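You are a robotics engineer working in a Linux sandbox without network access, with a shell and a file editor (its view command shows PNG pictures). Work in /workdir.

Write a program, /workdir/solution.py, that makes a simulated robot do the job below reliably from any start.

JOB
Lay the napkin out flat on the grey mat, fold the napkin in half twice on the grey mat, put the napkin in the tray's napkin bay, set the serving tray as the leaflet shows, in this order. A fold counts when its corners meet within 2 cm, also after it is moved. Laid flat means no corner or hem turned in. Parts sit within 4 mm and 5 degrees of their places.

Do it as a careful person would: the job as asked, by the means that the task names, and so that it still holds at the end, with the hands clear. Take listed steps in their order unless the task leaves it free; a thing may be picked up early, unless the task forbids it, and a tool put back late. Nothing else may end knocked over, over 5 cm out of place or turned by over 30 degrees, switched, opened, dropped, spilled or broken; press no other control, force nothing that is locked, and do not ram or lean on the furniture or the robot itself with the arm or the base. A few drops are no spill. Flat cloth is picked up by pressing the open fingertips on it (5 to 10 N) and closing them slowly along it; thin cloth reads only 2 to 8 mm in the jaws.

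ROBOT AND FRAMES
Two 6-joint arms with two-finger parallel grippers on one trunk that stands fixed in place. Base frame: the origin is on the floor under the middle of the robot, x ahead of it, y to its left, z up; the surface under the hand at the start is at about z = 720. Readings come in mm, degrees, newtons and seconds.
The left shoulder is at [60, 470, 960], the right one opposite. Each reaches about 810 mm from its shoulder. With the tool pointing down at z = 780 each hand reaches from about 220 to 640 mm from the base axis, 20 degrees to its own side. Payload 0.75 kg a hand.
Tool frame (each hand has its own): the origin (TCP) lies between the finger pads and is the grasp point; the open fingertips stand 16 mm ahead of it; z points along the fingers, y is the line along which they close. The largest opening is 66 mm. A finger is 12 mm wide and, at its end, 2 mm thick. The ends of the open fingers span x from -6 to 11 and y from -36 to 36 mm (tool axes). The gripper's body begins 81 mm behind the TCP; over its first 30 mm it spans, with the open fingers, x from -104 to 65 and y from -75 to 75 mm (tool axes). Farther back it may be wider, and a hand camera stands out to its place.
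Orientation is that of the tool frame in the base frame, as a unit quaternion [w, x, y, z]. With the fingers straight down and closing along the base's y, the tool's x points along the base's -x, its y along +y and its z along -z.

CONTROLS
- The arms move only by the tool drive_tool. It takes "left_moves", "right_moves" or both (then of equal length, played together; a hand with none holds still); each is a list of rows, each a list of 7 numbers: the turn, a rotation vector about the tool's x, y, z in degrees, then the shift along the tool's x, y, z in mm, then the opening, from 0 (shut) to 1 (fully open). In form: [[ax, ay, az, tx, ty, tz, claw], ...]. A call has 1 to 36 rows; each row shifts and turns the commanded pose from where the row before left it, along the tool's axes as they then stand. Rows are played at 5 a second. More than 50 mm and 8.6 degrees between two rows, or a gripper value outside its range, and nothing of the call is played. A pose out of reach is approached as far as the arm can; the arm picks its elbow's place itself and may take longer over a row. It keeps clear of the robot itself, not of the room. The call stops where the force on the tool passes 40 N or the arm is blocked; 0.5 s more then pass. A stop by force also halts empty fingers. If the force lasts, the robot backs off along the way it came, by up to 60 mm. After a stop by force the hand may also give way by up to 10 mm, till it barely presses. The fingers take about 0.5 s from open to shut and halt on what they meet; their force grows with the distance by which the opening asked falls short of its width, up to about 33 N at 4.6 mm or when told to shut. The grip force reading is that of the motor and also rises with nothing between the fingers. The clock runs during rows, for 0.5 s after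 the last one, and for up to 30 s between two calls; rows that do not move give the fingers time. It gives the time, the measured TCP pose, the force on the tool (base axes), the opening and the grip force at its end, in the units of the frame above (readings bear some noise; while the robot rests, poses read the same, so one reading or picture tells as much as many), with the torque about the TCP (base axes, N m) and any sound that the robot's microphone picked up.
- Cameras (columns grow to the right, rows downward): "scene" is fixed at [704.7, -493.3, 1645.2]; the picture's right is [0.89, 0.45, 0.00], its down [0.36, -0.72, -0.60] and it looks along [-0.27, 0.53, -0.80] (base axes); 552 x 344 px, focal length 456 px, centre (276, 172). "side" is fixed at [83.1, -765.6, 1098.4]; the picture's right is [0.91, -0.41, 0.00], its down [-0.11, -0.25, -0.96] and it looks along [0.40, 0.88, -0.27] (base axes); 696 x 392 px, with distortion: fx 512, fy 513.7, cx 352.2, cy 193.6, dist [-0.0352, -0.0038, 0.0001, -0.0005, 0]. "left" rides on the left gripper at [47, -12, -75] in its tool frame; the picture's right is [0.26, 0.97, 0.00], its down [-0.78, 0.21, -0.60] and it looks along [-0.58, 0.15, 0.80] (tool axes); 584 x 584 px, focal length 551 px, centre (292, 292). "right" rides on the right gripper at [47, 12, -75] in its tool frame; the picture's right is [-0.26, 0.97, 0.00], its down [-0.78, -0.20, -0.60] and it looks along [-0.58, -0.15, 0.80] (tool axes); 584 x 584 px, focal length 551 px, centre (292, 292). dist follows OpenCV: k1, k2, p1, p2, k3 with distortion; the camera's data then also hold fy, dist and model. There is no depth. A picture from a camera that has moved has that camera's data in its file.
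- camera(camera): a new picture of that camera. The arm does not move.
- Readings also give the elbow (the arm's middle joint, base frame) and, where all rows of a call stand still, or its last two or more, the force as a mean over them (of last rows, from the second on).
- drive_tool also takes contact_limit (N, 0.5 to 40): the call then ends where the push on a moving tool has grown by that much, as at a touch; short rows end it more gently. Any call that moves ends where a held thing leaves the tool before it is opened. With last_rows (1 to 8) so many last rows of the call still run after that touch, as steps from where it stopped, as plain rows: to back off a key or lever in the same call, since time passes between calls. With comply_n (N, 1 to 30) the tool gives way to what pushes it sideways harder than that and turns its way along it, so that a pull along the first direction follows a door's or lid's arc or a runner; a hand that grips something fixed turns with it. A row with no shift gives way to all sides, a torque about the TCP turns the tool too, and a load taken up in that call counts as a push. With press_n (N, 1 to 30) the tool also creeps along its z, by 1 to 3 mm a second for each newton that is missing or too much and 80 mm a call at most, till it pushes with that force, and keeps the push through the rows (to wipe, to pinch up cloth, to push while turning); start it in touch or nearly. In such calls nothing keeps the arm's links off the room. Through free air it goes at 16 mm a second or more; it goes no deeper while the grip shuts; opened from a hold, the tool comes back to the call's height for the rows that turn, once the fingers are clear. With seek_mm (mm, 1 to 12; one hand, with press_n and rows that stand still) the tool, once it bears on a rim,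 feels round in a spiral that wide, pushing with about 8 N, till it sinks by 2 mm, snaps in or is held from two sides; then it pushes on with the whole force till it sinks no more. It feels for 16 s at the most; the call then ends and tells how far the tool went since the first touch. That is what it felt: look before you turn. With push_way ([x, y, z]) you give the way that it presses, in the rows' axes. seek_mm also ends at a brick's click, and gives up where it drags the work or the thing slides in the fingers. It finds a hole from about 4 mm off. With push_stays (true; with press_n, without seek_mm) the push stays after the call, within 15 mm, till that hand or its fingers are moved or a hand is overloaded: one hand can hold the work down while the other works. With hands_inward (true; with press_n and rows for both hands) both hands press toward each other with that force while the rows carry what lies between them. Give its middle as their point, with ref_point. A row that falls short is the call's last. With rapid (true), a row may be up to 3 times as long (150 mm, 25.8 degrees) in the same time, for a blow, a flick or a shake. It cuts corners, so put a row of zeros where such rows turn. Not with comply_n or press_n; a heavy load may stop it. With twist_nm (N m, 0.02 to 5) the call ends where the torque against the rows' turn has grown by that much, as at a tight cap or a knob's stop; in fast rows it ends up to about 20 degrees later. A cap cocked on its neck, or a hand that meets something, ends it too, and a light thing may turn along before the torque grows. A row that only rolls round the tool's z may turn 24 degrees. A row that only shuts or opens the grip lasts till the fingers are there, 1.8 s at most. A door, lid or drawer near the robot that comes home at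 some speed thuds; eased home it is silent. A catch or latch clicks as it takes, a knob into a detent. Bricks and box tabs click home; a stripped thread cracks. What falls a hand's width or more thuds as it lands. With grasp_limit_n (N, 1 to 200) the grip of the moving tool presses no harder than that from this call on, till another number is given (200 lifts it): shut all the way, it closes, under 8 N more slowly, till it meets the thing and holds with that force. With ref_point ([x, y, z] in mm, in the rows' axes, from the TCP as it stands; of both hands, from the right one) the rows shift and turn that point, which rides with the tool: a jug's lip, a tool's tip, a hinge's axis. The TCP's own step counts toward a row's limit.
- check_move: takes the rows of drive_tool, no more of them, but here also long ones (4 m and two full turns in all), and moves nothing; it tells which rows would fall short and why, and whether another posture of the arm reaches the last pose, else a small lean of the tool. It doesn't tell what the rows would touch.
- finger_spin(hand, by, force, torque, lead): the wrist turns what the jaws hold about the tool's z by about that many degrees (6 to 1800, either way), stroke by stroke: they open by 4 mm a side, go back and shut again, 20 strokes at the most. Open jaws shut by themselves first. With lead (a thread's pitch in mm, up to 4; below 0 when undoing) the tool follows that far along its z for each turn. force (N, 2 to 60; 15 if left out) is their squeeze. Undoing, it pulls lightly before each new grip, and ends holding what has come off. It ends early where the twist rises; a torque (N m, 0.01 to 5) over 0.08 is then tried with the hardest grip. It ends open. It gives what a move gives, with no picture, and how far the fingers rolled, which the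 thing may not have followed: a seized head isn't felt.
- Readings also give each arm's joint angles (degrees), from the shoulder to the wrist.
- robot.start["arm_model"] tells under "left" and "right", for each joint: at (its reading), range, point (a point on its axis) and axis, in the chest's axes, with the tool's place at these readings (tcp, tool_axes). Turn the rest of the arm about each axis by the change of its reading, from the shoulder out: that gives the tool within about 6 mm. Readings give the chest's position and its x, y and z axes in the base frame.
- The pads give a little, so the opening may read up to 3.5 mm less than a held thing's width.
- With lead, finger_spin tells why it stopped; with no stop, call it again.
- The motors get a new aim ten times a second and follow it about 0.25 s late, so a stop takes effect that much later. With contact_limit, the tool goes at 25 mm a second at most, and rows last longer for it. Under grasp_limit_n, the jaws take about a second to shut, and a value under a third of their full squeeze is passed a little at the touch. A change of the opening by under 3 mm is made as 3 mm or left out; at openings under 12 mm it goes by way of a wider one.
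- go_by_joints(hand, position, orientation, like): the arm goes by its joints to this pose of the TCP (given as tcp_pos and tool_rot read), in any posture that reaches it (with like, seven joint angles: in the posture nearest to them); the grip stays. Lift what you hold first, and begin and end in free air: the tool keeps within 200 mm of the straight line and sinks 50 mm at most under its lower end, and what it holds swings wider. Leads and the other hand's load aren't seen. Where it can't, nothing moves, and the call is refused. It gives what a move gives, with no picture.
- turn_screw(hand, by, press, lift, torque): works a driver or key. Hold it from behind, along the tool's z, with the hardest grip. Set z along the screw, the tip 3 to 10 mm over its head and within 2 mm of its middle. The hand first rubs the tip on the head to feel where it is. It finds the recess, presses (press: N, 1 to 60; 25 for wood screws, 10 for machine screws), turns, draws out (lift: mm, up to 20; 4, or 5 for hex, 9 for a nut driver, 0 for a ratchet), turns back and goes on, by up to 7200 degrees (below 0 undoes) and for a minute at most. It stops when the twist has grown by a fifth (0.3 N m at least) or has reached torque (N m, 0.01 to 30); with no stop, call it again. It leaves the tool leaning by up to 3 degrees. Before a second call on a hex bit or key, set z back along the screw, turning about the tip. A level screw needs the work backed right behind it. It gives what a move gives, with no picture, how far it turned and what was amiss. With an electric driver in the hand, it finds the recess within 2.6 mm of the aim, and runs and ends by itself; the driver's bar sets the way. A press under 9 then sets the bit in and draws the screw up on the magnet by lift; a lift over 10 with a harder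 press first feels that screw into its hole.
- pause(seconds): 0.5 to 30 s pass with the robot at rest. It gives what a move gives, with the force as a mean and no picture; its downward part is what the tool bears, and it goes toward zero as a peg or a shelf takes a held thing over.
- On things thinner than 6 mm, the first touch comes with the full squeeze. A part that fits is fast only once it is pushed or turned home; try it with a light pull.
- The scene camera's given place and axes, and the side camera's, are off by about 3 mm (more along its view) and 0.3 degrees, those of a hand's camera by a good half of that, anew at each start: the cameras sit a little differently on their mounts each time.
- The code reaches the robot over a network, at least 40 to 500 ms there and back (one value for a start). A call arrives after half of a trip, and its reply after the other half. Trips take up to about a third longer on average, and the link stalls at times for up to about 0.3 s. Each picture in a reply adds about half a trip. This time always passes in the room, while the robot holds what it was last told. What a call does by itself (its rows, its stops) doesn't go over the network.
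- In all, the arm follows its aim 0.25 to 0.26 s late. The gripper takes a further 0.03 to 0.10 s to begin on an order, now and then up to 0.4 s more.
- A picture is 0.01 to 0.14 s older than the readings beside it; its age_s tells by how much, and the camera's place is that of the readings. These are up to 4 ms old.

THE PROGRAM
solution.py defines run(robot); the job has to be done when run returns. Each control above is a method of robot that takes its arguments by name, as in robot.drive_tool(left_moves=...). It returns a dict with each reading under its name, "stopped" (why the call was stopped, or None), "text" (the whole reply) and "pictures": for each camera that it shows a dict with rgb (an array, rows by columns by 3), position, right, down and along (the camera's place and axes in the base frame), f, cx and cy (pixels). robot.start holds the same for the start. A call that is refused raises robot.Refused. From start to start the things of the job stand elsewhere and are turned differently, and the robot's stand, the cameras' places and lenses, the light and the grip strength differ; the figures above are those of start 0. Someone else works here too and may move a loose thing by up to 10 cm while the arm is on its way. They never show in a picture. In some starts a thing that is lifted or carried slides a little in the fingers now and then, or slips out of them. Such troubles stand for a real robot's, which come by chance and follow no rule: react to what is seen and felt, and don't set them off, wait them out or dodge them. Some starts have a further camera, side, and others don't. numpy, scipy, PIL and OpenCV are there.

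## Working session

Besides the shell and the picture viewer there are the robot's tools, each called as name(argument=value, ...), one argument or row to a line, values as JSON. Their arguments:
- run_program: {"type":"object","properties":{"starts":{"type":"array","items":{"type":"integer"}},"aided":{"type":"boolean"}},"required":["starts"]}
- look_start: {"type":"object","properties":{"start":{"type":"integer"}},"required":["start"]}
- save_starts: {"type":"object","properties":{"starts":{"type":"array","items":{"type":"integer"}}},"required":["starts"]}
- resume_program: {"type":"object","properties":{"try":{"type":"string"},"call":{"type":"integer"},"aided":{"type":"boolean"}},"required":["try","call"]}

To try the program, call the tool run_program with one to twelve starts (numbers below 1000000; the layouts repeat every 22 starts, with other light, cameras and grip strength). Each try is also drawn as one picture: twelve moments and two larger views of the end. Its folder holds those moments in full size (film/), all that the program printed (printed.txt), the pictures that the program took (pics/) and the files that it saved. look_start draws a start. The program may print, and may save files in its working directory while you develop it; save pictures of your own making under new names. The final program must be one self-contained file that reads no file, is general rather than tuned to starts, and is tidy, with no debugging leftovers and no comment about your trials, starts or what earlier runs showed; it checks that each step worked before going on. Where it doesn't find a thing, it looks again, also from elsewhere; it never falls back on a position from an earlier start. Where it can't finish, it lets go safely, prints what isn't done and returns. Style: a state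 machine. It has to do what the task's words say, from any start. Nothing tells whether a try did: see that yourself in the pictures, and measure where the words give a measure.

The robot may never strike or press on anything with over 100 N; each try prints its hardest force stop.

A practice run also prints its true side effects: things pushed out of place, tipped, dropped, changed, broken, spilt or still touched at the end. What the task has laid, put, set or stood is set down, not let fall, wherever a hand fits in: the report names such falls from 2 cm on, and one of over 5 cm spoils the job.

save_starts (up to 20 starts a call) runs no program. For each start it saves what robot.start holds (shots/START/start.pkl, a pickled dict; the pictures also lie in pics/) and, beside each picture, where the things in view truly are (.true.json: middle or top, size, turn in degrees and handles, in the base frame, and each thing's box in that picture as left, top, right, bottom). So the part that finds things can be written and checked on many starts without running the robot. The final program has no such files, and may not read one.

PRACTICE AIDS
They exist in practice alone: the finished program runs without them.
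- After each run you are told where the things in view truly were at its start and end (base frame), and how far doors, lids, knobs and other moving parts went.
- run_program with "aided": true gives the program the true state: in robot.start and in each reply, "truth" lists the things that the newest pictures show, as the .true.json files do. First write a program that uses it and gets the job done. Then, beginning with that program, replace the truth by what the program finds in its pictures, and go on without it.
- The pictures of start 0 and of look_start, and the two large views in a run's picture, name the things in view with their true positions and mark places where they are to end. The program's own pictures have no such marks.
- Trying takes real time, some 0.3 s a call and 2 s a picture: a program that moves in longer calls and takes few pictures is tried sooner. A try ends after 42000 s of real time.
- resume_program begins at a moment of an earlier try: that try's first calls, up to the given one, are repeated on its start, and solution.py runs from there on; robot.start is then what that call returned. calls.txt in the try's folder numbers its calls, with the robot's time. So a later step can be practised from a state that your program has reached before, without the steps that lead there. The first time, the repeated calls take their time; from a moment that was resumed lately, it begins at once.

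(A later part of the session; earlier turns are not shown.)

resume_program(
  try="042_start10",
  call=83,
  aided=true,
)

```text
start 10: the program ran to its end; ended at 181 s after 13 calls; force stops 0; side effects: none; picture: runs/044_start10/film.png
truly, at the start (base frame, mm): napkin middle [393.0, 200.0, 747.0], its own corners [[318.0, 310.0, 727.0], [327.0, 138.0, 727.0], [386.0, 191.0, 797.0], [496.0, 282.0, 727.0]], 21% lying open; grey mat top [518.0, 570.0, 720.0], turned -90.0 degrees; tray's napkin bay top [384.0, 209.0, 726.0], turned -98.0 degrees; serving tray middle [423.0, 203.0, 730.0], turned -98.0 degrees; oil cruet middle [350.0, -143.0, 767.0], turned 151.0 degrees; yellow stopper middle [411.0, -47.0, 733.0], turned -2.0 degrees; salt pot middle [269.0, -73.0, 743.0], turned 100.0 degrees; blue lid middle [573.0, -166.0, 732.0], turned -26.0 degrees; oregano pot middle [427.0, -177.0, 743.0], turned 14.0 degrees; green lid middle [478.0, -9.0, 732.0], turned 55.0 degrees; pepper pot middle [255.0, -151.0, 743.0], turned -120.0 degrees; black lid middle [566.0, -64.0, 732.0], turned -8.0 degrees; brown carton back wall middle [368.0, -665.0, 731.0], turned to 178.0 degrees (shut 90.0, open 0.0); brown carton back top flap middle [454.0, -665.0, 731.0], turned to 0.0 degrees (shut 90.0, open 0.0); brown carton right wall middle [368.0, -700.0, 724.0], turned to 2.0 degrees (shut 90.0, open 0.0); brown carton back bottom flap middle [281.0, -665.0, 731.0], turned to 0.0 degrees (shut 90.0, open 0.0)
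truly, at the end (base frame, mm): napkin middle [368.0, 568.0, 727.0], its own corners [[280.0, 406.0, 721.0], [299.0, 384.0, 739.0], [268.0, 744.0, 721.0], [302.0, 723.0, 734.0]], 45% lying open; grey mat top [518.0, 570.0, 720.0], turned -90.0 degrees; tray's napkin bay top [384.0, 209.0, 726.0], turned -98.0 degrees; serving tray middle [423.0, 203.0, 730.0], turned -98.0 degrees; oil cruet middle [350.0, -143.0, 767.0], turned 151.0 degrees; yellow stopper middle [411.0, -47.0, 733.0], turned -2.0 degrees; salt pot middle [269.0, -73.0, 743.0], turned 100.0 degrees; blue lid middle [573.0, -166.0, 732.0], turned -26.0 degrees; oregano pot middle [427.0, -177.0, 743.0], turned 14.0 degrees; green lid middle [478.0, -9.0, 732.0], turned 55.0 degrees; pepper pot middle [255.0, -151.0, 743.0], turned -120.0 degrees; black lid middle [566.0, -64.0, 732.0], turned -8.0 degrees; olive oil tin middle [312.0, -325.0, 740.0], turned 0.0 degrees; caper jar middle [443.0, -325.0, 753.0], turned -90.0 degrees; brown carton left bottom flap middle [285.0, -490.0, 728.0], turned to 0.0 degrees (shut 90.0, open 0.0); brown carton left wall middle [368.0, -490.0, 728.0], turned to 2.0 degrees (shut 90.0, open 0.0)
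truly, parts that move: brown carton back wall turns from 90 (shut) to 0 (open) degrees: 178 at the start, 178 to 178 on the way, 178 at the end; brown carton back top flap turns from 90 (shut) to 0 (open) degrees: 0 at the start, 0 to 0 on the way, 0 at the end; brown carton right wall turns from 90 (shut) to 0 (open) degrees: 2 at the start, 2 to 2 on the way, 2 at the end; brown carton back bottom flap turns from 90 (shut) to 0 (open) degrees: 0 at the start, 0 to 0 on the way, 0 at the end; brown carton left bottom flap turns from 90 (shut) to 0 (open) degrees: 0 at the start, 0 to 0 on the way, 0 at the end; brown carton left wall turns from 90 (shut) to 0 (open) degrees: 2 at the start, 2 to 2 on the way, 2 at the end
VARIANT 0
-101.04890567165472 28.4777865197982 [303.  722.1 721. ]
[6] t=169.5 real=13 pinched left [562.6 605.6 736.9] lean 0.7 side 0.1 yaw -101.0 w 2.0 F [-4.5 -0.7 10.3]
[9] t=175.3 real=32 B NAP [[280, 406, 721], [299, 384, 739], [268, 744, 721], [304, 727, 722]] open 0.43 top 770.0 {}
[9] t=175.3 real=32  left [305.2 720.7 745.3] lean -0.1 side 0.1 yaw 28.2 w 1.7 F [0.9 1.  1.9]
[13] t=181.1 real=41 second NAP [[280, 406, 721], [299, 384, 739], [268, 744, 721], [302, 723, 734]] open 0.45 top 767.0 {}
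```

resume_program(
  try="042_start10",
  call=83,
  aided=true,
)

```text
start 10: the program ran to its end; ended at 188 s after 13 calls; force stops 0; side effects: none; picture: runs/045_start10/film.png
truly, at the start (base frame, mm): napkin middle [393.0, 200.0, 747.0], its own corners [[318.0, 310.0, 727.0], [327.0, 138.0, 727.0], [386.0, 191.0, 797.0], [496.0, 282.0, 727.0]], 21% lying open; grey mat top [518.0, 570.0, 720.0], turned -90.0 degrees; tray's napkin bay top [384.0, 209.0, 726.0], turned -98.0 degrees; serving tray middle [423.0, 203.0, 730.0], turned -98.0 degrees; oil cruet middle [350.0, -143.0, 767.0], turned 151.0 degrees; yellow stopper middle [411.0, -47.0, 733.0], turned -2.0 degrees; salt pot middle [269.0, -73.0, 743.0], turned 100.0 degrees; blue lid middle [573.0, -166.0, 732.0], turned -26.0 degrees; oregano pot middle [427.0, -177.0, 743.0], turned 14.0 degrees; green lid middle [478.0, -9.0, 732.0], turned 55.0 degrees; pepper pot middle [255.0, -151.0, 743.0], turned -120.0 degrees; black lid middle [566.0, -64.0, 732.0], turned -8.0 degrees; brown carton back wall middle [368.0, -665.0, 731.0], turned to 178.0 degrees (shut 90.0, open 0.0); brown carton back top flap middle [454.0, -665.0, 731.0], turned to 0.0 degrees (shut 90.0, open 0.0); brown carton right wall middle [368.0, -700.0, 724.0], turned to 2.0 degrees (shut 90.0, open 0.0); brown carton back bottom flap middle [281.0, -665.0, 731.0], turned to 0.0 degrees (shut 90.0, open 0.0)
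truly, at the end (base frame, mm): napkin middle [368.0, 570.0, 725.0], its own corners [[283.0, 398.0, 722.0], [298.0, 384.0, 739.0], [264.0, 741.0, 721.0], [301.0, 747.0, 748.0]], 48% lying open; grey mat top [518.0, 570.0, 720.0], turned -90.0 degrees; tray's napkin bay top [384.0, 209.0, 726.0], turned -98.0 degrees; serving tray middle [423.0, 203.0, 730.0], turned -98.0 degrees; oil cruet middle [350.0, -143.0, 767.0], turned 151.0 degrees; yellow stopper middle [411.0, -47.0, 733.0], turned -2.0 degrees; salt pot middle [269.0, -73.0, 743.0], turned 100.0 degrees; blue lid middle [573.0, -166.0, 732.0], turned -26.0 degrees; oregano pot middle [427.0, -177.0, 743.0], turned 14.0 degrees; green lid middle [478.0, -9.0, 732.0], turned 55.0 degrees; pepper pot middle [255.0, -151.0, 743.0], turned -120.0 degrees; black lid middle [566.0, -64.0, 732.0], turned -8.0 degrees; olive oil tin middle [312.0, -325.0, 740.0], turned 0.0 degrees; caper jar middle [443.0, -325.0, 753.0], turned -90.0 degrees; brown carton left bottom flap middle [285.0, -490.0, 728.0], turned to 0.0 degrees (shut 90.0, open 0.0); brown carton left wall middle [368.0, -490.0, 728.0], turned to 2.0 degrees (shut 90.0, open 0.0)
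truly, parts that move: brown carton back wall turns from 90 (shut) to 0 (open) degrees: 178 at the start, 178 to 178 on the way, 178 at the end; brown carton back top flap turns from 90 (shut) to 0 (open) degrees: 0 at the start, 0 to 0 on the way, 0 at the end; brown carton right wall turns from 90 (shut) to 0 (open) degrees: 2 at the start, 2 to 2 on the way, 2 at the end; brown carton back bottom flap turns from 90 (shut) to 0 (open) degrees: 0 at the start, 0 to 0 on the way, 0 at the end; brown carton left bottom flap turns from 90 (shut) to 0 (open) degrees: 0 at the start, 0 to 0 on the way, 0 at the end; brown carton left wall turns from 90 (shut) to 0 (open) degrees: 2 at the start, 2 to 2 on the way, 2 at the end
VARIANT 1
-146.04890567165475 -86.52221348020183 [306.5 738.8 721. ]
[6] t=175.7 real=37 pinched left [571.4 615.1 737. ] lean 1.6 side 0.2 yaw -145.8 w 2.0 F [-4.7 -0.8 10.4]
[9] t=180.9 real=59 B NAP [[283, 398, 722], [298, 384, 739], [264, 741, 721], [317, 739, 724]] open 0.46 top 762.0 {}
[9] t=180.9 real=59  left [308.1 736.1 746.2] lean -0.4 side 0.2 yaw -86.9 w 2.0 F [1.9 1.8 2.3]
[13] t=187.9 real=69 second NAP [[283, 398, 722], [298, 384, 739], [264, 741, 721], [301, 747, 748]] open 0.48 top 757.0 {}
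```

resume_program(
  try="042_start10",
  call=83,
  aided=true,
)

```text
start 10: the program ran to its end; ended at 199 s after 20 calls; force stops 0; side effects: none; picture: runs/046_start10/film.png
truly, at the start (base frame, mm): napkin middle [393.0, 200.0, 747.0], its own corners [[318.0, 310.0, 727.0], [327.0, 138.0, 727.0], [386.0, 191.0, 797.0], [496.0, 282.0, 727.0]], 21% lying open; grey mat top [518.0, 570.0, 720.0], turned -90.0 degrees; tray's napkin bay top [384.0, 209.0, 726.0], turned -98.0 degrees; serving tray middle [423.0, 203.0, 730.0], turned -98.0 degrees; oil cruet middle [350.0, -143.0, 767.0], turned 151.0 degrees; yellow stopper middle [411.0, -47.0, 733.0], turned -2.0 degrees; salt pot middle [269.0, -73.0, 743.0], turned 100.0 degrees; blue lid middle [573.0, -166.0, 732.0], turned -26.0 degrees; oregano pot middle [427.0, -177.0, 743.0], turned 14.0 degrees; green lid middle [478.0, -9.0, 732.0], turned 55.0 degrees; pepper pot middle [255.0, -151.0, 743.0], turned -120.0 degrees; black lid middle [566.0, -64.0, 732.0], turned -8.0 degrees; brown carton back wall middle [368.0, -665.0, 731.0], turned to 178.0 degrees (shut 90.0, open 0.0); brown carton back top flap middle [454.0, -665.0, 731.0], turned to 0.0 degrees (shut 90.0, open 0.0); brown carton right wall middle [368.0, -700.0, 724.0], turned to 2.0 degrees (shut 90.0, open 0.0); brown carton back bottom flap middle [281.0, -665.0, 731.0], turned to 0.0 degrees (shut 90.0, open 0.0)
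truly, at the end (base frame, mm): napkin middle [410.0, 548.0, 725.0], its own corners [[306.0, 399.0, 747.0], [298.0, 384.0, 739.0], [288.0, 747.0, 721.0], [594.0, 610.0, 721.0]], 58% lying open; grey mat top [518.0, 570.0, 720.0], turned -90.0 degrees; tray's napkin bay top [384.0, 209.0, 726.0], turned -98.0 degrees; serving tray middle [423.0, 203.0, 730.0], turned -98.0 degrees; oil cruet middle [350.0, -143.0, 767.0], turned 151.0 degrees; yellow stopper middle [411.0, -47.0, 733.0], turned -2.0 degrees; salt pot middle [269.0, -73.0, 743.0], turned 100.0 degrees; blue lid middle [573.0, -166.0, 732.0], turned -26.0 degrees; oregano pot middle [427.0, -177.0, 743.0], turned 14.0 degrees; green lid middle [478.0, -9.0, 732.0], turned 55.0 degrees; pepper pot middle [255.0, -151.0, 743.0], turned -120.0 degrees; black lid middle [566.0, -64.0, 732.0], turned -8.0 degrees; olive oil tin middle [312.0, -325.0, 740.0], turned 0.0 degrees; caper jar middle [443.0, -325.0, 753.0], turned -90.0 degrees; brown carton left bottom flap middle [285.0, -490.0, 728.0], turned to 0.0 degrees (shut 90.0, open 0.0); brown carton left wall middle [368.0, -490.0, 728.0], turned to 2.0 degrees (shut 90.0, open 0.0)
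truly, parts that move: brown carton back wall turns from 90 (shut) to 0 (open) degrees: 178 at the start, 178 to 178 on the way, 178 at the end; brown carton back top flap turns from 90 (shut) to 0 (open) degrees: 0 at the start, 0 to 0 on the way, 0 at the end; brown carton right wall turns from 90 (shut) to 0 (open) degrees: 2 at the start, 2 to 2 on the way, 2 at the end; brown carton back bottom flap turns from 90 (shut) to 0 (open) degrees: 0 at the start, 0 to 0 on the way, 0 at the end; brown carton left bottom flap turns from 90 (shut) to 0 (open) degrees: 0 at the start, 0 to 0 on the way, 0 at the end; brown carton left wall turns from 90 (shut) to 0 (open) degrees: 2 at the start, 2 to 2 on the way, 2 at the end
VARIANT 2
-11.048905671654744 48.47778651979818 [297.1 729.2 721. ]
[6] t=173.3 real=27 pinched left [569.9 601.3 737.2] lean 1.4 side 0.1 yaw -11.2 w 0.0 F [-6.  -1.9 10.4]
missed [[10.  4.  9.]
 [ 0. -1.  0.]
 [ 8.  1.  0.]
 [ 4.  6.  0.]]
[13] t=186.8 real=54 pinched left [576.8 605.2 737. ] lean 1.7 side 0.0 yaw -11.4 w 1.7 F [-3.9 -1.5 12.3]
[16] t=192.2 real=61 B NAP [[306, 399, 747], [298, 384, 739], [288, 747, 721], [594, 610, 721]] open 0.58 top 747.0 {}
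[16] t=192.2 real=61  left [295.2 728.7 745. ] lean -0.3 side 0.0 yaw 48.5 w 0.0 F [1.1 0.1 2.8]
[20] t=198.5 real=67 second NAP [[306, 399, 747], [298, 384, 739], [288, 747, 721], [594, 610, 721]] open 0.58 top 747.0 {}
```

```bash
cd /workdir; python3 tools/fv.py "[44,45,46]" "[-1]" 480 "(200,640,350,790)" 3
```

```text
(no output)
```

View /workdir/view/m.png

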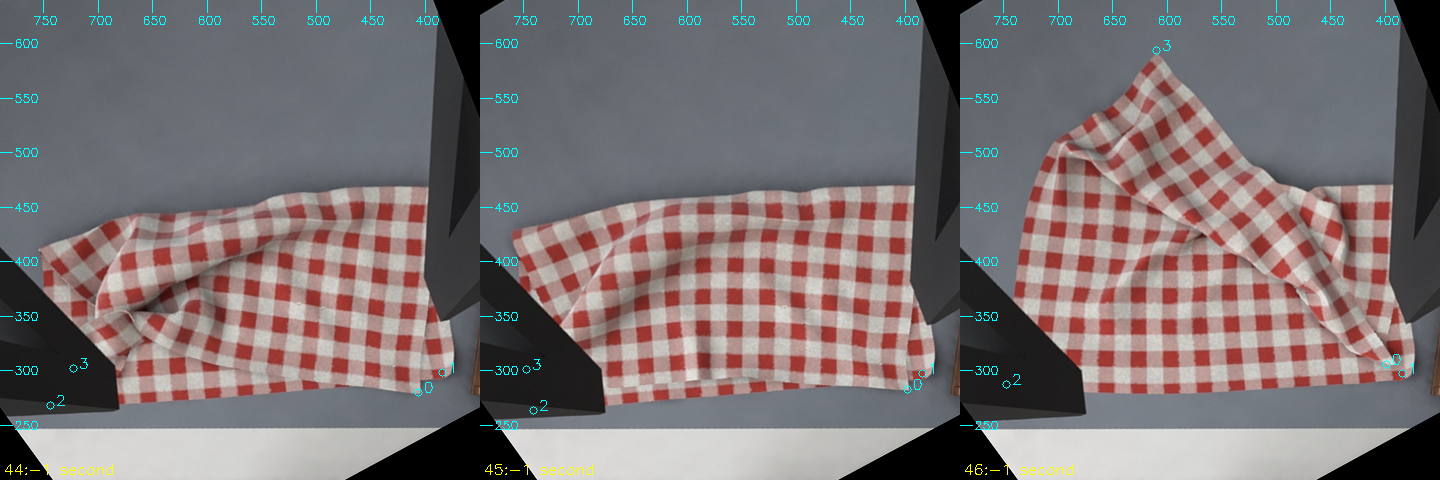

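```bash
cd /workdir && ls && cat mk.sh && cat src/a_core.py
```

```text
__pycache__
dev
mk.sh
pics
runs
shots
solution.py
src
start0
tools
var
view
cd /workdir; F=""; for n in "$@"; do F="$F dev/$n.py"; done; cat src/[a-y]_*.py src/z_dev.py $F > solution.py; python3 -m py_compile solution.py
"""Lay out and fold a napkin, put it in the tray's bay and set the condiment tray.

Lengths are in mm and angles in degrees; places are in the robot's base frame.
"""
import cv2
import numpy as np
from scipy import ndimage
from scipy.optimize import least_squares
from scipy.spatial.transform import Rotation

TABLE = 720.0
UP = np.array([0.0, 0.0, 1.0])


class Trouble(Exception):
    """A step did not work out."""


# ---------------------------------------------------------------- geometry

def turn(*vector):
    return Rotation.from_rotvec(np.ravel(vector), degrees=True).as_matrix()


def turn_vector(matrix):
    return Rotation.from_matrix(matrix).as_rotvec(degrees=True)


def turn_between(a, b):
    axis = np.cross(a, b)
    return turn(unit(axis) * np.degrees(np.arctan2(norm(axis), np.dot(a, b))))


def norm(v):
    return np.linalg.norm(v, axis=-1)


def unit(v):
    v = np.asarray(v, float)
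    return v / np.maximum(norm(v), 1e-9)[..., None]


def heading(angle):
    return np.array([np.cos(np.radians(angle)), np.sin(np.radians(angle)), 0.0])


def bearing(v):
    return np.degrees(np.arctan2(v[1], v[0]))


def wrap(angle, period=360.0):
    return (angle + period / 2) % period - period / 2


def at(p, z):
    return np.array([p[0], p[1], z], float)


def ease(t):
    return t * t * (3 - 2 * t)


# -------------------------------------------------------------------- arms

JAW = 66.0          # widest opening
TIP = 16.0          # the fingertips stand this far ahead of the TCP
ROLL = 168.0        # the wrist rolls this far either way
FINGERS_DOWN = np.diag([-1.0, 1.0, -1.0])
CAMERA_PLACE, CAMERA_SIGHT = np.array([47.0, -12.0, -75.0]), np.array([-0.58, 0.15, 0.80])


class Arm:
    """Kinematics of one arm, with the offsets between its motors and its links."""

    LINKS = np.array([[0, 0, 0], [60, 0, 300], [0, 0, 300], [0, 0, 0], [0, 0, 0], [0, 0, 200]], float)
    MOVING = [0, 1, 3, 4, 5, 6]
    BENCH = np.array([208.0, 615.0, 836.0])     # a corner of the bench that the arms stand on
    HAND = np.array([[0, 0, 16, 26], [0, 0, -40, 26], [-30, 0, -96, 44], [0, 0, -96, 38], [0, 0, -150, 14],
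                     [0, 0, -200, 10]], float)  # balls round the hand: place in tool axes, radius

    def __init__(self, name, start):
        model = start["arm_model"][name]
        self.name = name
        self.shoulder = np.array(model["point"][1]) + start["chest position"]
        s = model["axis"][0][2]
        self.axes = np.array([[0, 0, s], [0, 1, 0], [0, 1, 0], [0, 0, s], [0, 1, 0], [0, 0, s]], float)
        self.limits = np.array(model["range"])[self.MOVING]
        self.offsets = np.zeros(6)
        self.mount = np.zeros(6)
        self.read(start)
        self.command = self.read_pose
        self.opening = min(self.width, JAW)

    def read(self, reply):
        w, x, y, z = reply[self.name + "_tool_rot"]
        self.read_pose = (np.array(reply[self.name + "_tcp_pos"]), Rotation.from_quat([x, y, z, w]).as_matrix())
        self.joints = np.array(reply[self.name + "_joint angles"])[self.MOVING]
        self.width = reply[self.name + "_grip_width"]
        self.force = np.array(reply.get(self.name + "_mean force", reply[self.name + "_force"]))

    def chain(self, q):
        """The tool's pose, and each joint's axis and place."""
        p, R, axes, places = self.shoulder, np.eye(3), [], []
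        for axis, link, angle in zip(self.axes, self.LINKS, q):
            axes.append(R @ axis)
            places.append(p)
            R = R @ turn(axis * angle)
            p = p + R @ link
        return p, R, np.array(axes), np.array(places)

    def solve(self, p, R):
        """Joint angles for a pose, elbow up; None if it is too far or too near."""
        wrist = p - R @ self.LINKS[5] - self.shoulder
        upper, fore, far = norm(self.LINKS[1]), norm(self.LINKS[2]), norm(wrist)
        if not 60 < far < upper + fore - 2:
            return None
        crank = np.degrees(np.arctan2(self.LINKS[1, 0], self.LINKS[1, 2]))
        lean = np.degrees(np.arctan2(norm(wrist[:2]), wrist[2])
                          - np.arccos((upper ** 2 + far ** 2 - fore ** 2) / (2 * upper * far)))
        bend = np.degrees(np.arccos((far ** 2 - upper ** 2 - fore ** 2) / (2 * upper * fore)))
        rest = (turn(0, 0, bearing(wrist)) @ turn(0, lean + bend, 0)).T @ R
        roll = wrap(bearing(rest[:, 2]), 180)
        rest = turn(0, 0, -roll) @ rest
        pitch = np.degrees(np.arctan2(rest[0, 2], rest[2, 2]))
        spin = bearing((turn(0, -pitch, 0) @ rest)[:, 0])
        s = self.axes[0, 2]
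        return np.array([s * bearing(wrist), lean - crank, bend + crank, s * roll, pitch, s * spin])

    def reaches(self, p, R, spare=1.0):
        q, margin = self.solve(p, R), spare * np.array([2, 2, 2, 5, 5, 5])
        if q is None or not 23 + margin[2] < q[2] < 155 - margin[2]:
            return False
        hand = p + self.HAND[:, :3] @ R.T
        if np.any(norm(np.maximum(np.abs(hand) - self.BENCH, 0)) < self.HAND[:, 3] + 4 * spare):
            return False
        return bool(np.all(q > self.limits[:, 0] + margin) and np.all(q < self.limits[:, 1] - margin))

    def error(self, q, offsets=None):
        """The shift and turn that take a read pose to the true one."""
        p, R = self.chain(q)[:2]
        true_p, true_R = self.chain(q + (self.offsets if offsets is None else offsets))[:2]
        change = true_R @ R.T
        return true_p - change @ p, change

    @property
    def pose(self):
        shift, change = self.error(self.joints)
        return shift + change @ self.read_pose[0], change @ self.read_pose[1]

    @property
    def place(self):
        return self.pose[0]

    def azimuth(self, p):
        return bearing(np.asarray(p[:2]) - self.shoulder[:2])

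    def attitude(self, p, lean=0.0, roll=0.0, side=0.0):
        """Fingers down, rolled about themselves, then leaning away from the shoulder and to its left."""
        return turn(0, 0, self.azimuth(p)) @ turn(side, -lean, 0) @ turn(0, 0, roll) @ FINGERS_DOWN

    def stance(self, p, R):
        """The lean, roll and side that attitude() takes for this pose."""
        local = turn(0, 0, -self.azimuth(p)) @ R
        swing = turn_between(-UP, local[:, 2])
        side, back, _ = turn_vector(swing)
        return -back, bearing((swing.T @ local @ FINGERS_DOWN)[:, 0]), side

    def nearest_attitude(self, p, lean, roll, side=0.0):
        """The attitude, with its lean changed as little as the arm's reach demands."""
        for change in sorted(range(-70, 71), key=abs):
            R = self.attitude(p, lean + change, roll, side)
            if self.reaches(p, R):
                return R
        raise Trouble(f"the {self.name} hand cannot reach {np.round(p)}")

    def aim(self, p, lean=0.0, yaw=None, opening=None):
        """A stop for Body.go(); with the fingers down the camera looks toward yaw and they close across it."""
        p = np.asarray(p, float)
        roll = 0.0 if yaw is None else np.clip(wrap(yaw - self.azimuth(p)), -ROLL, ROLL)
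        return p, self.nearest_attitude(p, lean, roll), opening

    def standing(self, spot, yaw, rise=50.0):
        """The most upright pose with both fingertips on a spot, closing across yaw; None if there is none."""
        for tilt in sorted(range(-34, 39, 2), key=abs):
            R = turn(0, 0, yaw) @ turn(0, -tilt, 0) @ FINGERS_DOWN
            p = spot - R[:, 2] * TIP
            if self.reaches(p, R, 1.5) and self.reaches(p + rise * UP, R, 1.5):
                return p, R
        return None

    def sighting(self, eye, target, yaw=None):
        """A stop that puts the hand's camera at eye, looking at target; None if it is out of reach."""
        mirror = np.array([1, 1 if self.name == "left" else -1, 1])
        way = unit(np.asarray(target, float) - eye)
        yaw = bearing(way) if yaw is None else yaw
        tilt = np.degrees(np.arctan2(way @ heading(yaw), -way[2]))
        R = turn(0, 0, yaw) @ turn(0, 36 - tilt, 0) @ FINGERS_DOWN
        R = turn_between(R @ (CAMERA_SIGHT * mirror), way) @ R
        p = eye - R @ (CAMERA_PLACE * mirror)
        return (p, R, JAW) if self.reaches(p, R) else None


# ---------------------------------------------------------------- pictures

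FINGER_SHAPES = ([[0, 118], [135, 105], [132, 195], [0, 435]],
                 [[445, 245], [472, 192], [584, 255], [584, 584], [505, 584]])


class View:
    """A picture with its camera; a hand camera's place follows the arm's calibration."""

    def __init__(self, name, picture, arm=None):
        self.name, self.arm, self.rgb = name, arm, np.asarray(picture["rgb"])
        self.focal = np.array([picture["f"], picture.get("fy", picture["f"])])
        self.centre = np.array([picture["cx"], picture["cy"]])
        self.bulge = np.array(picture.get("dist", [0.0, 0.0]))[:2]
        u, _, v = np.linalg.svd(np.array([picture["right"], picture["down"], picture["along"]]).T)
        self.given = (np.array(picture["position"], float), u @ v)
        self.joints = arm.joints if arm else None
        self.width = arm.width if arm else None
        self.locate()

    def located(self, offsets, mount):
        p, R = self.given
        shift, change = self.arm.error(self.joints, offsets)
        return shift + change @ (p + R @ mount[3:]), change @ R @ turn(mount[:3])

    def locate(self):
        self.eye, self.axes = self.located(self.arm.offsets, self.arm.mount) if self.arm else self.given

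    def project(self, points):
        """Pixel indices of points; those behind the camera land far outside."""
        c = (np.asarray(points, float) - self.eye) @ self.axes
        x = np.where(c[..., 2:] > 1, c[..., :2] / np.maximum(c[..., 2:], 1), 50.0)
        r2 = np.minimum((x ** 2).sum(-1, keepdims=True), 1.5)
        return x * (1 + self.bulge[0] * r2 + self.bulge[1] * r2 ** 2) * self.focal + self.centre - 0.5

    def own_rays(self, pixels):
        x = seen = (np.asarray(pixels, float) + 0.5 - self.centre) / self.focal
        for _ in range(4):
            r2 = (x ** 2).sum(-1, keepdims=True)
            x = seen / (1 + self.bulge[0] * r2 + self.bulge[1] * r2 ** 2)
        return unit(np.concatenate([x, np.ones_like(x[..., :1])], -1))

    def on_level(self, pixels, z):
        rays = self.own_rays(pixels) @ self.axes.T
        return self.eye + rays * ((z - self.eye[2]) / np.minimum(rays[..., 2:], -1e-3))

    def free(self):
        """The part of the picture that the open fingers leave free."""
        mask = np.ones(self.rgb.shape[:2], np.uint8)
        if self.arm:
            for shape in FINGER_SHAPES:
                cv2.fillPoly(mask, [np.array(shape)], 0)
            mask = cv2.erode(mask if self.name == "left" else mask[:, ::-1].copy(), np.ones((11, 11), np.uint8))
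        return mask


# ------------------------------------------------------------------ motion

class Body:
    """Both arms and the cameras, moved in true poses."""

    ROW_MM, ROW_DEGREES, ROWS = 46.0, 7.9, 36

    def __init__(self, robot):
        self.robot = robot
        self.left, self.right = Arm("left", robot.start), Arm("right", robot.start)
        self.arms = (self.left, self.right)

    def other(self, arm):
        return self.right if arm is self.left else self.left

    def take(self, reply):
        for arm in self.arms:
            arm.read(reply)
        return reply

    def view(self, camera):
        arm = camera if isinstance(camera, Arm) else None
        name = arm.name if arm else camera
        return View(name, self.robot.camera(camera=name)["pictures"][name], arm)

    def wait(self, seconds):
        self.take(self.robot.pause(seconds=seconds))

    def drive(self, aims, **options):
        """Play rows through the aims, {arm: [(place, axes, opening), ...]} as the motors read them.

        Returns why they were cut short, or None.
        """
        count = len(next(iter(aims.values())))
        for first in range(0, count, self.ROWS):
            moves = {}
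            for arm, poses in aims.items():
                rows = moves[arm.name + "_moves"] = []
                for p, R, opening in poses[first:first + self.ROWS]:
                    last_p, last_R = arm.command
                    row = [*turn_vector(last_R.T @ R), *(last_R.T @ (p - last_p)), np.clip(opening / JAW, 0, 1)]
                    rows.append([float(v) for v in row])
                    arm.command, arm.opening = (p, R), opening
            reply = self.take(self.robot.drive_tool(**moves, **options))
            stopped = reply["stopped"] or next((key for key in reply if "out of reach" in key), None)
            if stopped or "press_n" in options:
                for arm in aims:
                    arm.command = arm.read_pose
            if stopped:
                return stopped
        return None

    def follow(self, curves, speed=200.0, **options):
        """Move along curves, {arm: t -> (joint angles, opening)} with t from 0 to 1, at up to speed mm/s."""
        gaps = {}
        for arm, curve in curves.items():
            p, R = arm.chain(curve(0)[0] - arm.offsets)[:2]
            gaps[arm] = arm.command[0] - p, turn_vector(arm.command[1] @ R.T)

        def aims_at(arm, times):
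            for t in times:
                q, opening = curves[arm](t)
                p, R = arm.chain(q - arm.offsets)[:2]
                yield p + gaps[arm][0] * (1 - t), turn(gaps[arm][1] * (1 - t)) @ R, opening

        fine = np.linspace(0, 1, 37)
        effort = np.zeros(len(fine) - 1)
        for arm in curves:
            poses = list(aims_at(arm, fine))
            effort = np.maximum(effort, [max(norm(b[0] - a[0]) / min(speed / 5, self.ROW_MM),
                                             norm(turn_vector(a[1].T @ b[1])) / self.ROW_DEGREES)
                                         for a, b in zip(poses, poses[1:])])
        done = np.concatenate([[0], np.cumsum(effort + 1e-6)])
        ramp = 2 if done[-1] > 2 else 0
        for count in range(int(np.ceil(done[-1])) + ramp, 400):
            steps = np.minimum(np.minimum(np.arange(count) + 1, count - np.arange(count)), ramp + 1)
            times = np.interp(np.cumsum(steps) / steps.sum() * done[-1], done, fine)
            aims = {arm: list(aims_at(arm, times)) for arm in curves}
            if all(norm(b[0] - a[0]) < 49.5 and norm(turn_vector(a[1].T @ b[1])) < 8.5
                   for arm, poses in aims.items() for a, b in zip([arm.command] + poses, poses)):
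                return self.drive(aims, **options)
        raise Trouble("no smooth way was found for the arm")

    @staticmethod
    def leg(arm, first, last):
        """Joint angles along a straight path, or along one by the joints where the wrist would swing over."""
        keys = np.array([[*p, *arm.stance(p, R)] for p, R, *_ in map(arm.chain, (first, last))])
        times = np.linspace(0, 1, 13)
        try:
            q = np.array([arm.solve(k[:3], arm.nearest_attitude(k[:3], *k[3:]))
                          for k in keys[0] + times[1:-1, None] * (keys[1] - keys[0])])
            q = np.vstack([first, q, last])
            if np.abs(np.diff(q[:, 3:], axis=0)).max() > 40 or (np.abs(q[:, 4]).min() < 10 < np.abs(q[:, 3]).max()):
                q[:, 3:] = first[3:] + times[:, None] * (last - first)[3:]
                q[:, :3] = first[:3] + times[:, None] * (last - first)[:3]
        except Trouble:
            q = first + times[:, None] * (last - first)
        return lambda t: np.array([np.interp(t, times, column) for column in q.T])

    def route(self, arm, *stops):
        """A curve from here through stops (place, axes, opening); None keeps a value."""
        joints, openings = [arm.joints + arm.offsets], [arm.opening]
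        for p, R, opening in stops:
            q = arm.solve(p, arm.nearest_attitude(p, *arm.stance(*arm.chain(joints[-1])[:2])) if R is None else R)
            if q is None:
                raise Trouble(f"the {arm.name} hand cannot reach {np.round(p)}")
            if abs(q[4]) < 4:
                q[3], q[5] = 0, wrap(q[3] + q[5])
            joints.append(q)
            openings.append(openings[-1] if opening is None else opening)
        legs = [self.leg(arm, first, last) for first, last in zip(joints, joints[1:])]

        def curve(t):
            k = min(int(t * len(legs)), len(legs) - 1)
            return legs[k](t * len(legs) - k), np.interp(t * len(legs), range(len(joints)), openings)
        return curve

    def move(self, stops, **options):
        """Take arms through their stops, {arm: [stop, ...]}; a way that falls short is taken up again."""
        for _ in range(3):
            stopped = self.follow({arm: self.route(arm, *way) for arm, way in stops.items()}, **options)
            if not stopped or "out of reach" not in stopped:
                return stopped
            stops = {arm: way[-1:] for arm, way in stops.items()}
        raise Trouble("an arm did not get where it was sent")

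    def go(self, arm, *stops, **options):
        return self.move({arm: stops}, **options)

    def go_both(self, left_stops, right_stops, **options):
        return self.move({self.left: left_stops, self.right: right_stops}, **options)

    def grip(self, arm, opening, rows=1, **options):
        return self.drive({arm: [(*arm.command, w) for w in np.linspace(arm.opening, opening, rows + 1)[1:]]},
                          **options)

    def shift(self, arm, by, rows=1, **options):
        """Move the command by a true shift, leaving the joints' lag as it is."""
        p, R = arm.command
        by = arm.error(arm.joints)[1].T @ np.asarray(by, float)
        return self.drive({arm: [(p + by * (k + 1) / rows, R, arm.opening) for k in range(rows)]}, **options)

    def settle(self, arm, p, R=None, within=1.5, tries=3):
        """Work off what the soft joints lag behind a pose."""
        for _ in range(tries):
            here, axes = arm.pose
            twist = np.zeros(3) if R is None else turn_vector(R @ axes.T)
            if norm(p - here) < within and norm(twist) < within / 2:
                break
            step = (p - here) * min(1.0, 20 / max(norm(p - here), 1e-6))
            if self.drive({arm: [(arm.command[0] + step, turn(np.clip(twist, -3, 3)) @ arm.command[1], arm.opening)]}):
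                break
```

```bash
cd /workdir && cat src/b_calib.py src/c_cloth_sight.py src/z_dev.py
```

```text
# ------------------------------------------------------------- calibration

def features(view):
    sift = cv2.SIFT_create(nfeatures=1200, contrastThreshold=0.012, enable_precise_upscale=True)
    points, words = sift.detectAndCompute(cv2.cvtColor(view.rgb, cv2.COLOR_RGB2GRAY), view.free())
    if len(points) < 12:
        return np.zeros((0, 3)), np.zeros((0, 128))
    return view.own_rays([p.pt for p in points]), np.sqrt(words / words.sum(1, keepdims=True))


def common_rays(a, b, seen_a, seen_b):
    """Rays of two views to the same spots, in each camera's own axes; None if there are few."""
    if min(len(seen_a[0]), len(seen_b[0])) < 12:
        return None
    likeness = seen_a[1] @ seen_b[1].T
    best = np.argsort(-likeness, 1)[:, :2]
    index = np.arange(len(likeness))
    gaps = np.sqrt(np.maximum(2 - 2 * likeness[index[:, None], best], 0))
    rays_a, rays_b = seen_a[0], seen_b[0][best[:, 0]]
    across = unit(np.cross(rays_a @ a.axes.T, rays_b @ b.axes.T))
    good = ((gaps[:, 0] < 0.78 * gaps[:, 1]) & (likeness.argmax(0)[best[:, 0]] == index)
            & (np.abs(across @ (a.eye - b.eye)) < 60))
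    rays_a, rays_b = rays_a[good], rays_b[good]
    if len(rays_a) < 12:
        return None
    _, kept = cv2.findEssentialMat(rays_a[:, :2] / rays_a[:, 2:], rays_b[:, :2] / rays_b[:, 2:], np.eye(3),
                                   cv2.RANSAC, 0.999, 1.2 / a.focal[0])
    if kept is None or kept.sum() < 12:
        return None
    kept = np.flatnonzero(kept)
    kept = kept[np.linspace(0, len(kept) - 1, min(len(kept), 60)).astype(int)]
    return rays_a[kept], rays_b[kept]


def calibrate(arms, views):
    """Fit the joint offsets and camera mounts so that rays to the same spots meet.

    Returns the median miss in pixels and, for each arm, the number of rays it was fitted to.
    """
    seen = [features(view) for view in views]
    pairs = [(i, j, common_rays(views[i], views[j], seen[i], seen[j])) for i in range(len(views)) for j in range(i)]
    pairs = [(i, j, *rays) for i, j, rays in pairs if rays]
    if not pairs:
        return np.inf, [0, 0]
    first, second = (np.concatenate([[pair[k]] * len(pair[2]) for pair in pairs]) for k in (0, 1))
    rays_a, rays_b = (np.concatenate([pair[k] for pair in pairs]) for k in (2, 3))
    spread = np.tile([0.4, 0.4, 0.4, 3, 3, 3, 0.2, 0.2, 0.2, 1.5, 1.5, 2.5], len(arms))

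    def misses(x):
        x = dict(zip(arms, x.reshape(-1, 2, 6)))
        eyes, axes = map(np.array, zip(*[view.located(*x[view.arm]) for view in views]))
        a, b = np.einsum("nij,nj->ni", axes[first], rays_a), np.einsum("nij,nj->ni", axes[second], rays_b)
        base = unit(eyes[first] - eyes[second])
        across = np.cross(base, a)
        return views[0].focal[0] * (across * b).sum(1) / np.hypot(norm(across), norm(np.cross(base, b)))

    x = np.zeros(len(spread))
    for scale in (8.0, 2.0, 0.6, 0.6):
        weights = 1 / np.sqrt(1 + (misses(x) / scale) ** 2) if x.any() else 1.0
        x = least_squares(lambda v: np.concatenate([misses(v) * weights / scale, 2 * v / spread]), x,
                          loss="soft_l1", max_nfev=12).x
    for arm, (offsets, mount) in zip(arms, x.reshape(-1, 2, 6)):
        arm.offsets, arm.mount = offsets, mount
    for view in views:
        view.locate()
    good = np.abs(misses(x)) < 1
    owner = np.array([arms.index(view.arm) for view in views])
    return np.median(np.abs(misses(x))), [int((good & ((owner[first] == k) | (owner[second] == k))).sum())
                                          for k in range(len(arms))]


# ------------------------------------------------------- seeing the napkin

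def disc(size):
    size = max(int(size), 1) | 1
    return cv2.getStructuringElement(cv2.MORPH_ELLIPSE, (size, size))


def balanced(view):
    """The picture, smoothed a little and rid of its colour cast."""
    rgb = cv2.GaussianBlur(view.rgb.astype(np.float32), (0, 0), 0.9)
    pixels = rgb[view.free() > 0][::7]
    pixels = pixels[(pixels.max(1) < 245) & (pixels.min(1) > 45) & (pixels.min(1) > 0.72 * pixels.max(1))]
    cast = np.median(pixels / pixels.mean(1, keepdims=True), 0) if len(pixels) > 500 else 1.0
    return rgb / np.float32(cast)


def redness(rgb):
    r, g, b = np.moveaxis(rgb, -1, 0)
    return (r - g - 1.2 * np.abs(g - b)) / (r + g + b + 40)


def checks(red):
    """The red checks of the napkin and the pink ones that adjoin them."""
    pink = cv2.morphologyEx((red > 0.028).astype(np.uint8), cv2.MORPH_OPEN, disc(3))
    strong = cv2.morphologyEx((red > 0.085).astype(np.uint8), cv2.MORPH_OPEN, disc(3))
    _, labels = cv2.connectedComponents(pink)
    return np.isin(labels, np.unique(labels[(strong > 0) & (pink > 0)])).astype(np.uint8)


def outline_in(view, distance):
    """Where a picture shows the napkin (1), something else (0) or nothing that can be told (-1)."""
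    per_mm = view.focal[0] / distance
    mask = cv2.morphologyEx(checks(redness(balanced(view))), cv2.MORPH_CLOSE, disc(24 * per_mm))
    mask = cv2.dilate(mask, disc(6 * per_mm)).astype(np.int8)
    mask[view.free() == 0] = -1
    return mask


def sample(image, pixels, outside):
    u = np.round(pixels).astype(int)
    inside = (u >= 0).all(-1) & (u < image.shape[1::-1]).all(-1)
    return np.where(inside, image[np.where(inside, u[..., 1], 0), np.where(inside, u[..., 0], 0)], outside)


class Hanging:
    """The lower end of the hanging napkin, carved out by its outlines in several views."""

    def __init__(self, views, grip):
        self.views = views
        self.masks = [outline_in(view, norm(view.eye[:2] - grip[:2])) for view in views]
        span = np.arange(-170, 171, 4.0)
        grid = np.stack(np.meshgrid(grip[0] + span, grip[1] + span, np.arange(max(grip[2] - 600, TABLE + 40), grip[2] - 80, 4.0),
                                    indexing="ij"), -1)
        votes = np.array([sample(mask, view.project(grid), -1) for view, mask in zip(views, self.masks)])
        labels, count = ndimage.label((votes != 0).all(0) & ((votes > 0).sum(0) >= 2), np.ones((3, 3, 3)))
        if not count:
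            raise Trouble("the napkin is not seen hanging from the hand")
        sizes = np.bincount(labels.ravel())[1:]
        self.tip = self.lowest(grid[np.isin(labels, 1 + np.flatnonzero(sizes > 0.05 * sizes.max()))])
        # Seen edge-on, the very tip is too thin to show, so one view may miss it.
        self.tip = self.lowest(grid[(norm(grid - self.tip) < 38) & ((votes > 0).sum(0) >= 2)])
        self.sure = all(sample(mask, view.project(self.tip - 12 * UP), -1) >= 0 for view, mask in zip(views, self.masks))

    @staticmethod
    def lowest(points):
        points = points[points[:, 2] < points[:, 2].min() + 3]
        return points[np.argmin(norm(points - np.median(points, 0)))] + UP

    def section(self, height):
        """The middle of the napkin that far above its tip, and the way from there to one of its hems."""
        middle = self.tip
        for level in np.linspace(0, height, int(height / 6) + 1)[1:]:
            middle = at(middle, self.tip[2] + level)
            acrosses, middles, halves = [], [], []
            steps = np.arange(-level * 1.5 - 15, level * 1.5 + 15)
            for view, mask in zip(self.views, self.masks):
                across = unit(np.cross(UP, middle - view.eye))
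                runs, count = ndimage.label(sample(mask, view.project(middle + steps[:, None] * across), -1) > 0)
                if count:
                    run = steps[runs == runs[runs > 0][np.argmin(np.abs(steps[runs > 0]))]]
                    acrosses.append(across[:2])
                    middles.append(run.mean())
                    halves.append(max(np.ptp(run) / 2 - 3, 0))
            if len(acrosses) < 2:
                raise Trouble("the napkin's tip is not seen clearly")
            middle = middle + at(np.linalg.lstsq(acrosses, middles, rcond=None)[0], 0)
        ways = np.array([heading(a) for a in range(0, 180, 3)])
        shares = np.abs(ways[:, :2] @ np.transpose(acrosses))
        lengths = np.minimum(shares @ halves / (shares ** 2).sum(1), 1.1 * height)
        best = np.argmin(norm(shares * lengths[:, None] - halves))
        return middle, ways[best] * lengths[best]


# ==== development only ====
import pickle, time
np.set_printoptions(suppress=True, precision=1, linewidth=200)
class _D: n = 0; truth = {}; t0 = time.time(); log = []; now = 0; last = None; tag = ''
class _Spy:
    def __init__(s, robot):
        s._r = robot; s.start = robot.start; s.Refused = robot.Refused; _D.last = robot.start; _D.t0 = time.time(); _D.calls = 0
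        for t in robot.start.get('truth', []): _D.truth[t['name']] = t
    def __getattr__(s, name):
        f = getattr(s._r, name)
        def call(**kw):
            r = f(**kw); _D.calls += 1
            for t in r.get('truth') or []: _D.truth[t['name']] = t
            if 'time' in r: _D.now = r['time']; _D.last = r
            open('text.txt','a').write(f'--- {_D.calls} {name} {[(k,len(v) if isinstance(v,list) else v) for k,v in kw.items()]}\n'+r.get('text','')+'\n')
            for k in r:
                if 'out of reach' in k: print('   SHORT', _D.calls, k[:10], r[k], flush=True)
            if r.get('stopped'): print('   STOP', name, r['stopped'], flush=True)
            if name == 'camera':
                p = dict(r['pictures'][kw['camera']])
                p.update(cam=kw['camera'], tag=_D.tag, truth=r.get('truth'), calls=_D.calls, cal={a.name: (a.offsets, a.mount) for a in _D.body.arms},
                         read={k: v for k, v in _D.last.items() if k not in ('pictures', 'text', 'truth', 'arm_model')})
                pickle.dump(p, open(f'p{_D.n:03d}.pkl', 'wb')); _D.n += 1
            return r
        return call
def dev_body(robot):
    _D.body = Body(_Spy(robot)) if 'arm_model' in robot.start else None
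    if _D.body is None:
        robot.start['arm_model'] = pickle.load(open('/workdir/shots/0/start.pkl', 'rb'))['arm_model']
        _D.body = Body(_Spy(robot))
    return _D.body
def show(arm, tag=''):
    p = arm.place; lean, yaw, side = arm.stance(*arm.pose); yaw += arm.azimuth(p)
    print(f'[{_D.calls}] t={_D.now} real={time.time() - _D.t0:.0f}', tag, arm.name, p, f'lean {lean:.1f} side {side:.1f} yaw {yaw:.1f} w {arm.width}', 'F', arm.force, flush=True)
def nap(tag=''):
    t = _D.truth.get('napkin')
    if t: print(f'[{_D.calls}] t={_D.now} real={time.time() - _D.t0:.0f}', tag, 'NAP', np.array(t['own_corners']).astype(int).tolist(), 'open', t['lies_open'], 'top', t['top_z'],
                {k: v for k, v in t.items() if k not in ('own_corners', 'lies_open', 'top_z', 'name', 'centre', 'corners')}, flush=True)
def pic(b, cam, tag=''):
    _D.tag = tag; v = b.view(cam); _D.tag = ''; return v
def corners(): return np.array(_D.truth['napkin']['own_corners'])
CAL = {0: ([0.49, -0.24, 0.06, 0.15, -0.57, -0.59, -0.03, -0.08, -0.04, -0.34, 0.55, -3.87], [0.43, -0.07, -0.17, -2.81, 2.13, 2.0, 0.18, 0.01, 0.01, -0.1, 1.25, 0.32]),
       3: ([-0.14, -0.22, 0.55, 0.44, -0.07, -0.29, 0.11, -0.24, -0.07, -0.92, -1.06, -0.46], [-0.04, 0.12, -0.04, 0.07, 0.72, -4.19, 0.18, 0.02, 0.02, -0.54, -0.83, 2.7]),
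       10: ([-0.21, 0.22, -0.36, 0.44, 0.45, -1.82, -0.11, -0.05, -0.02, -1.07, 0.14, -0.43], [-0.94, -0.19, 0.43, 2.69, -0.52, -1.23, -0.19, 0.07, 0.06, -1.13, -0.41, -3.04])}
import os
def start_no(): return int(os.getcwd().split('start')[-1].split('_')[0])
def load_cal(b):
    f = f'/workdir/cal/{start_no()}.pkl'
    c = pickle.load(open(f, 'rb')) if os.path.exists(f) else CAL[start_no()]
    for a, v in zip(b.arms, c):
        a.offsets, a.mount = np.array(v[:6]), np.array(v[6:])
        if _D.last[a.name + '_grip_force'] > 5: a.opening = 0
def save_cal(b):
    os.makedirs('/workdir/cal', exist_ok=True)
    pickle.dump([np.r_[a.offsets, a.mount] for a in b.arms], open(f'/workdir/cal/{start_no()}.pkl', 'wb'))
```

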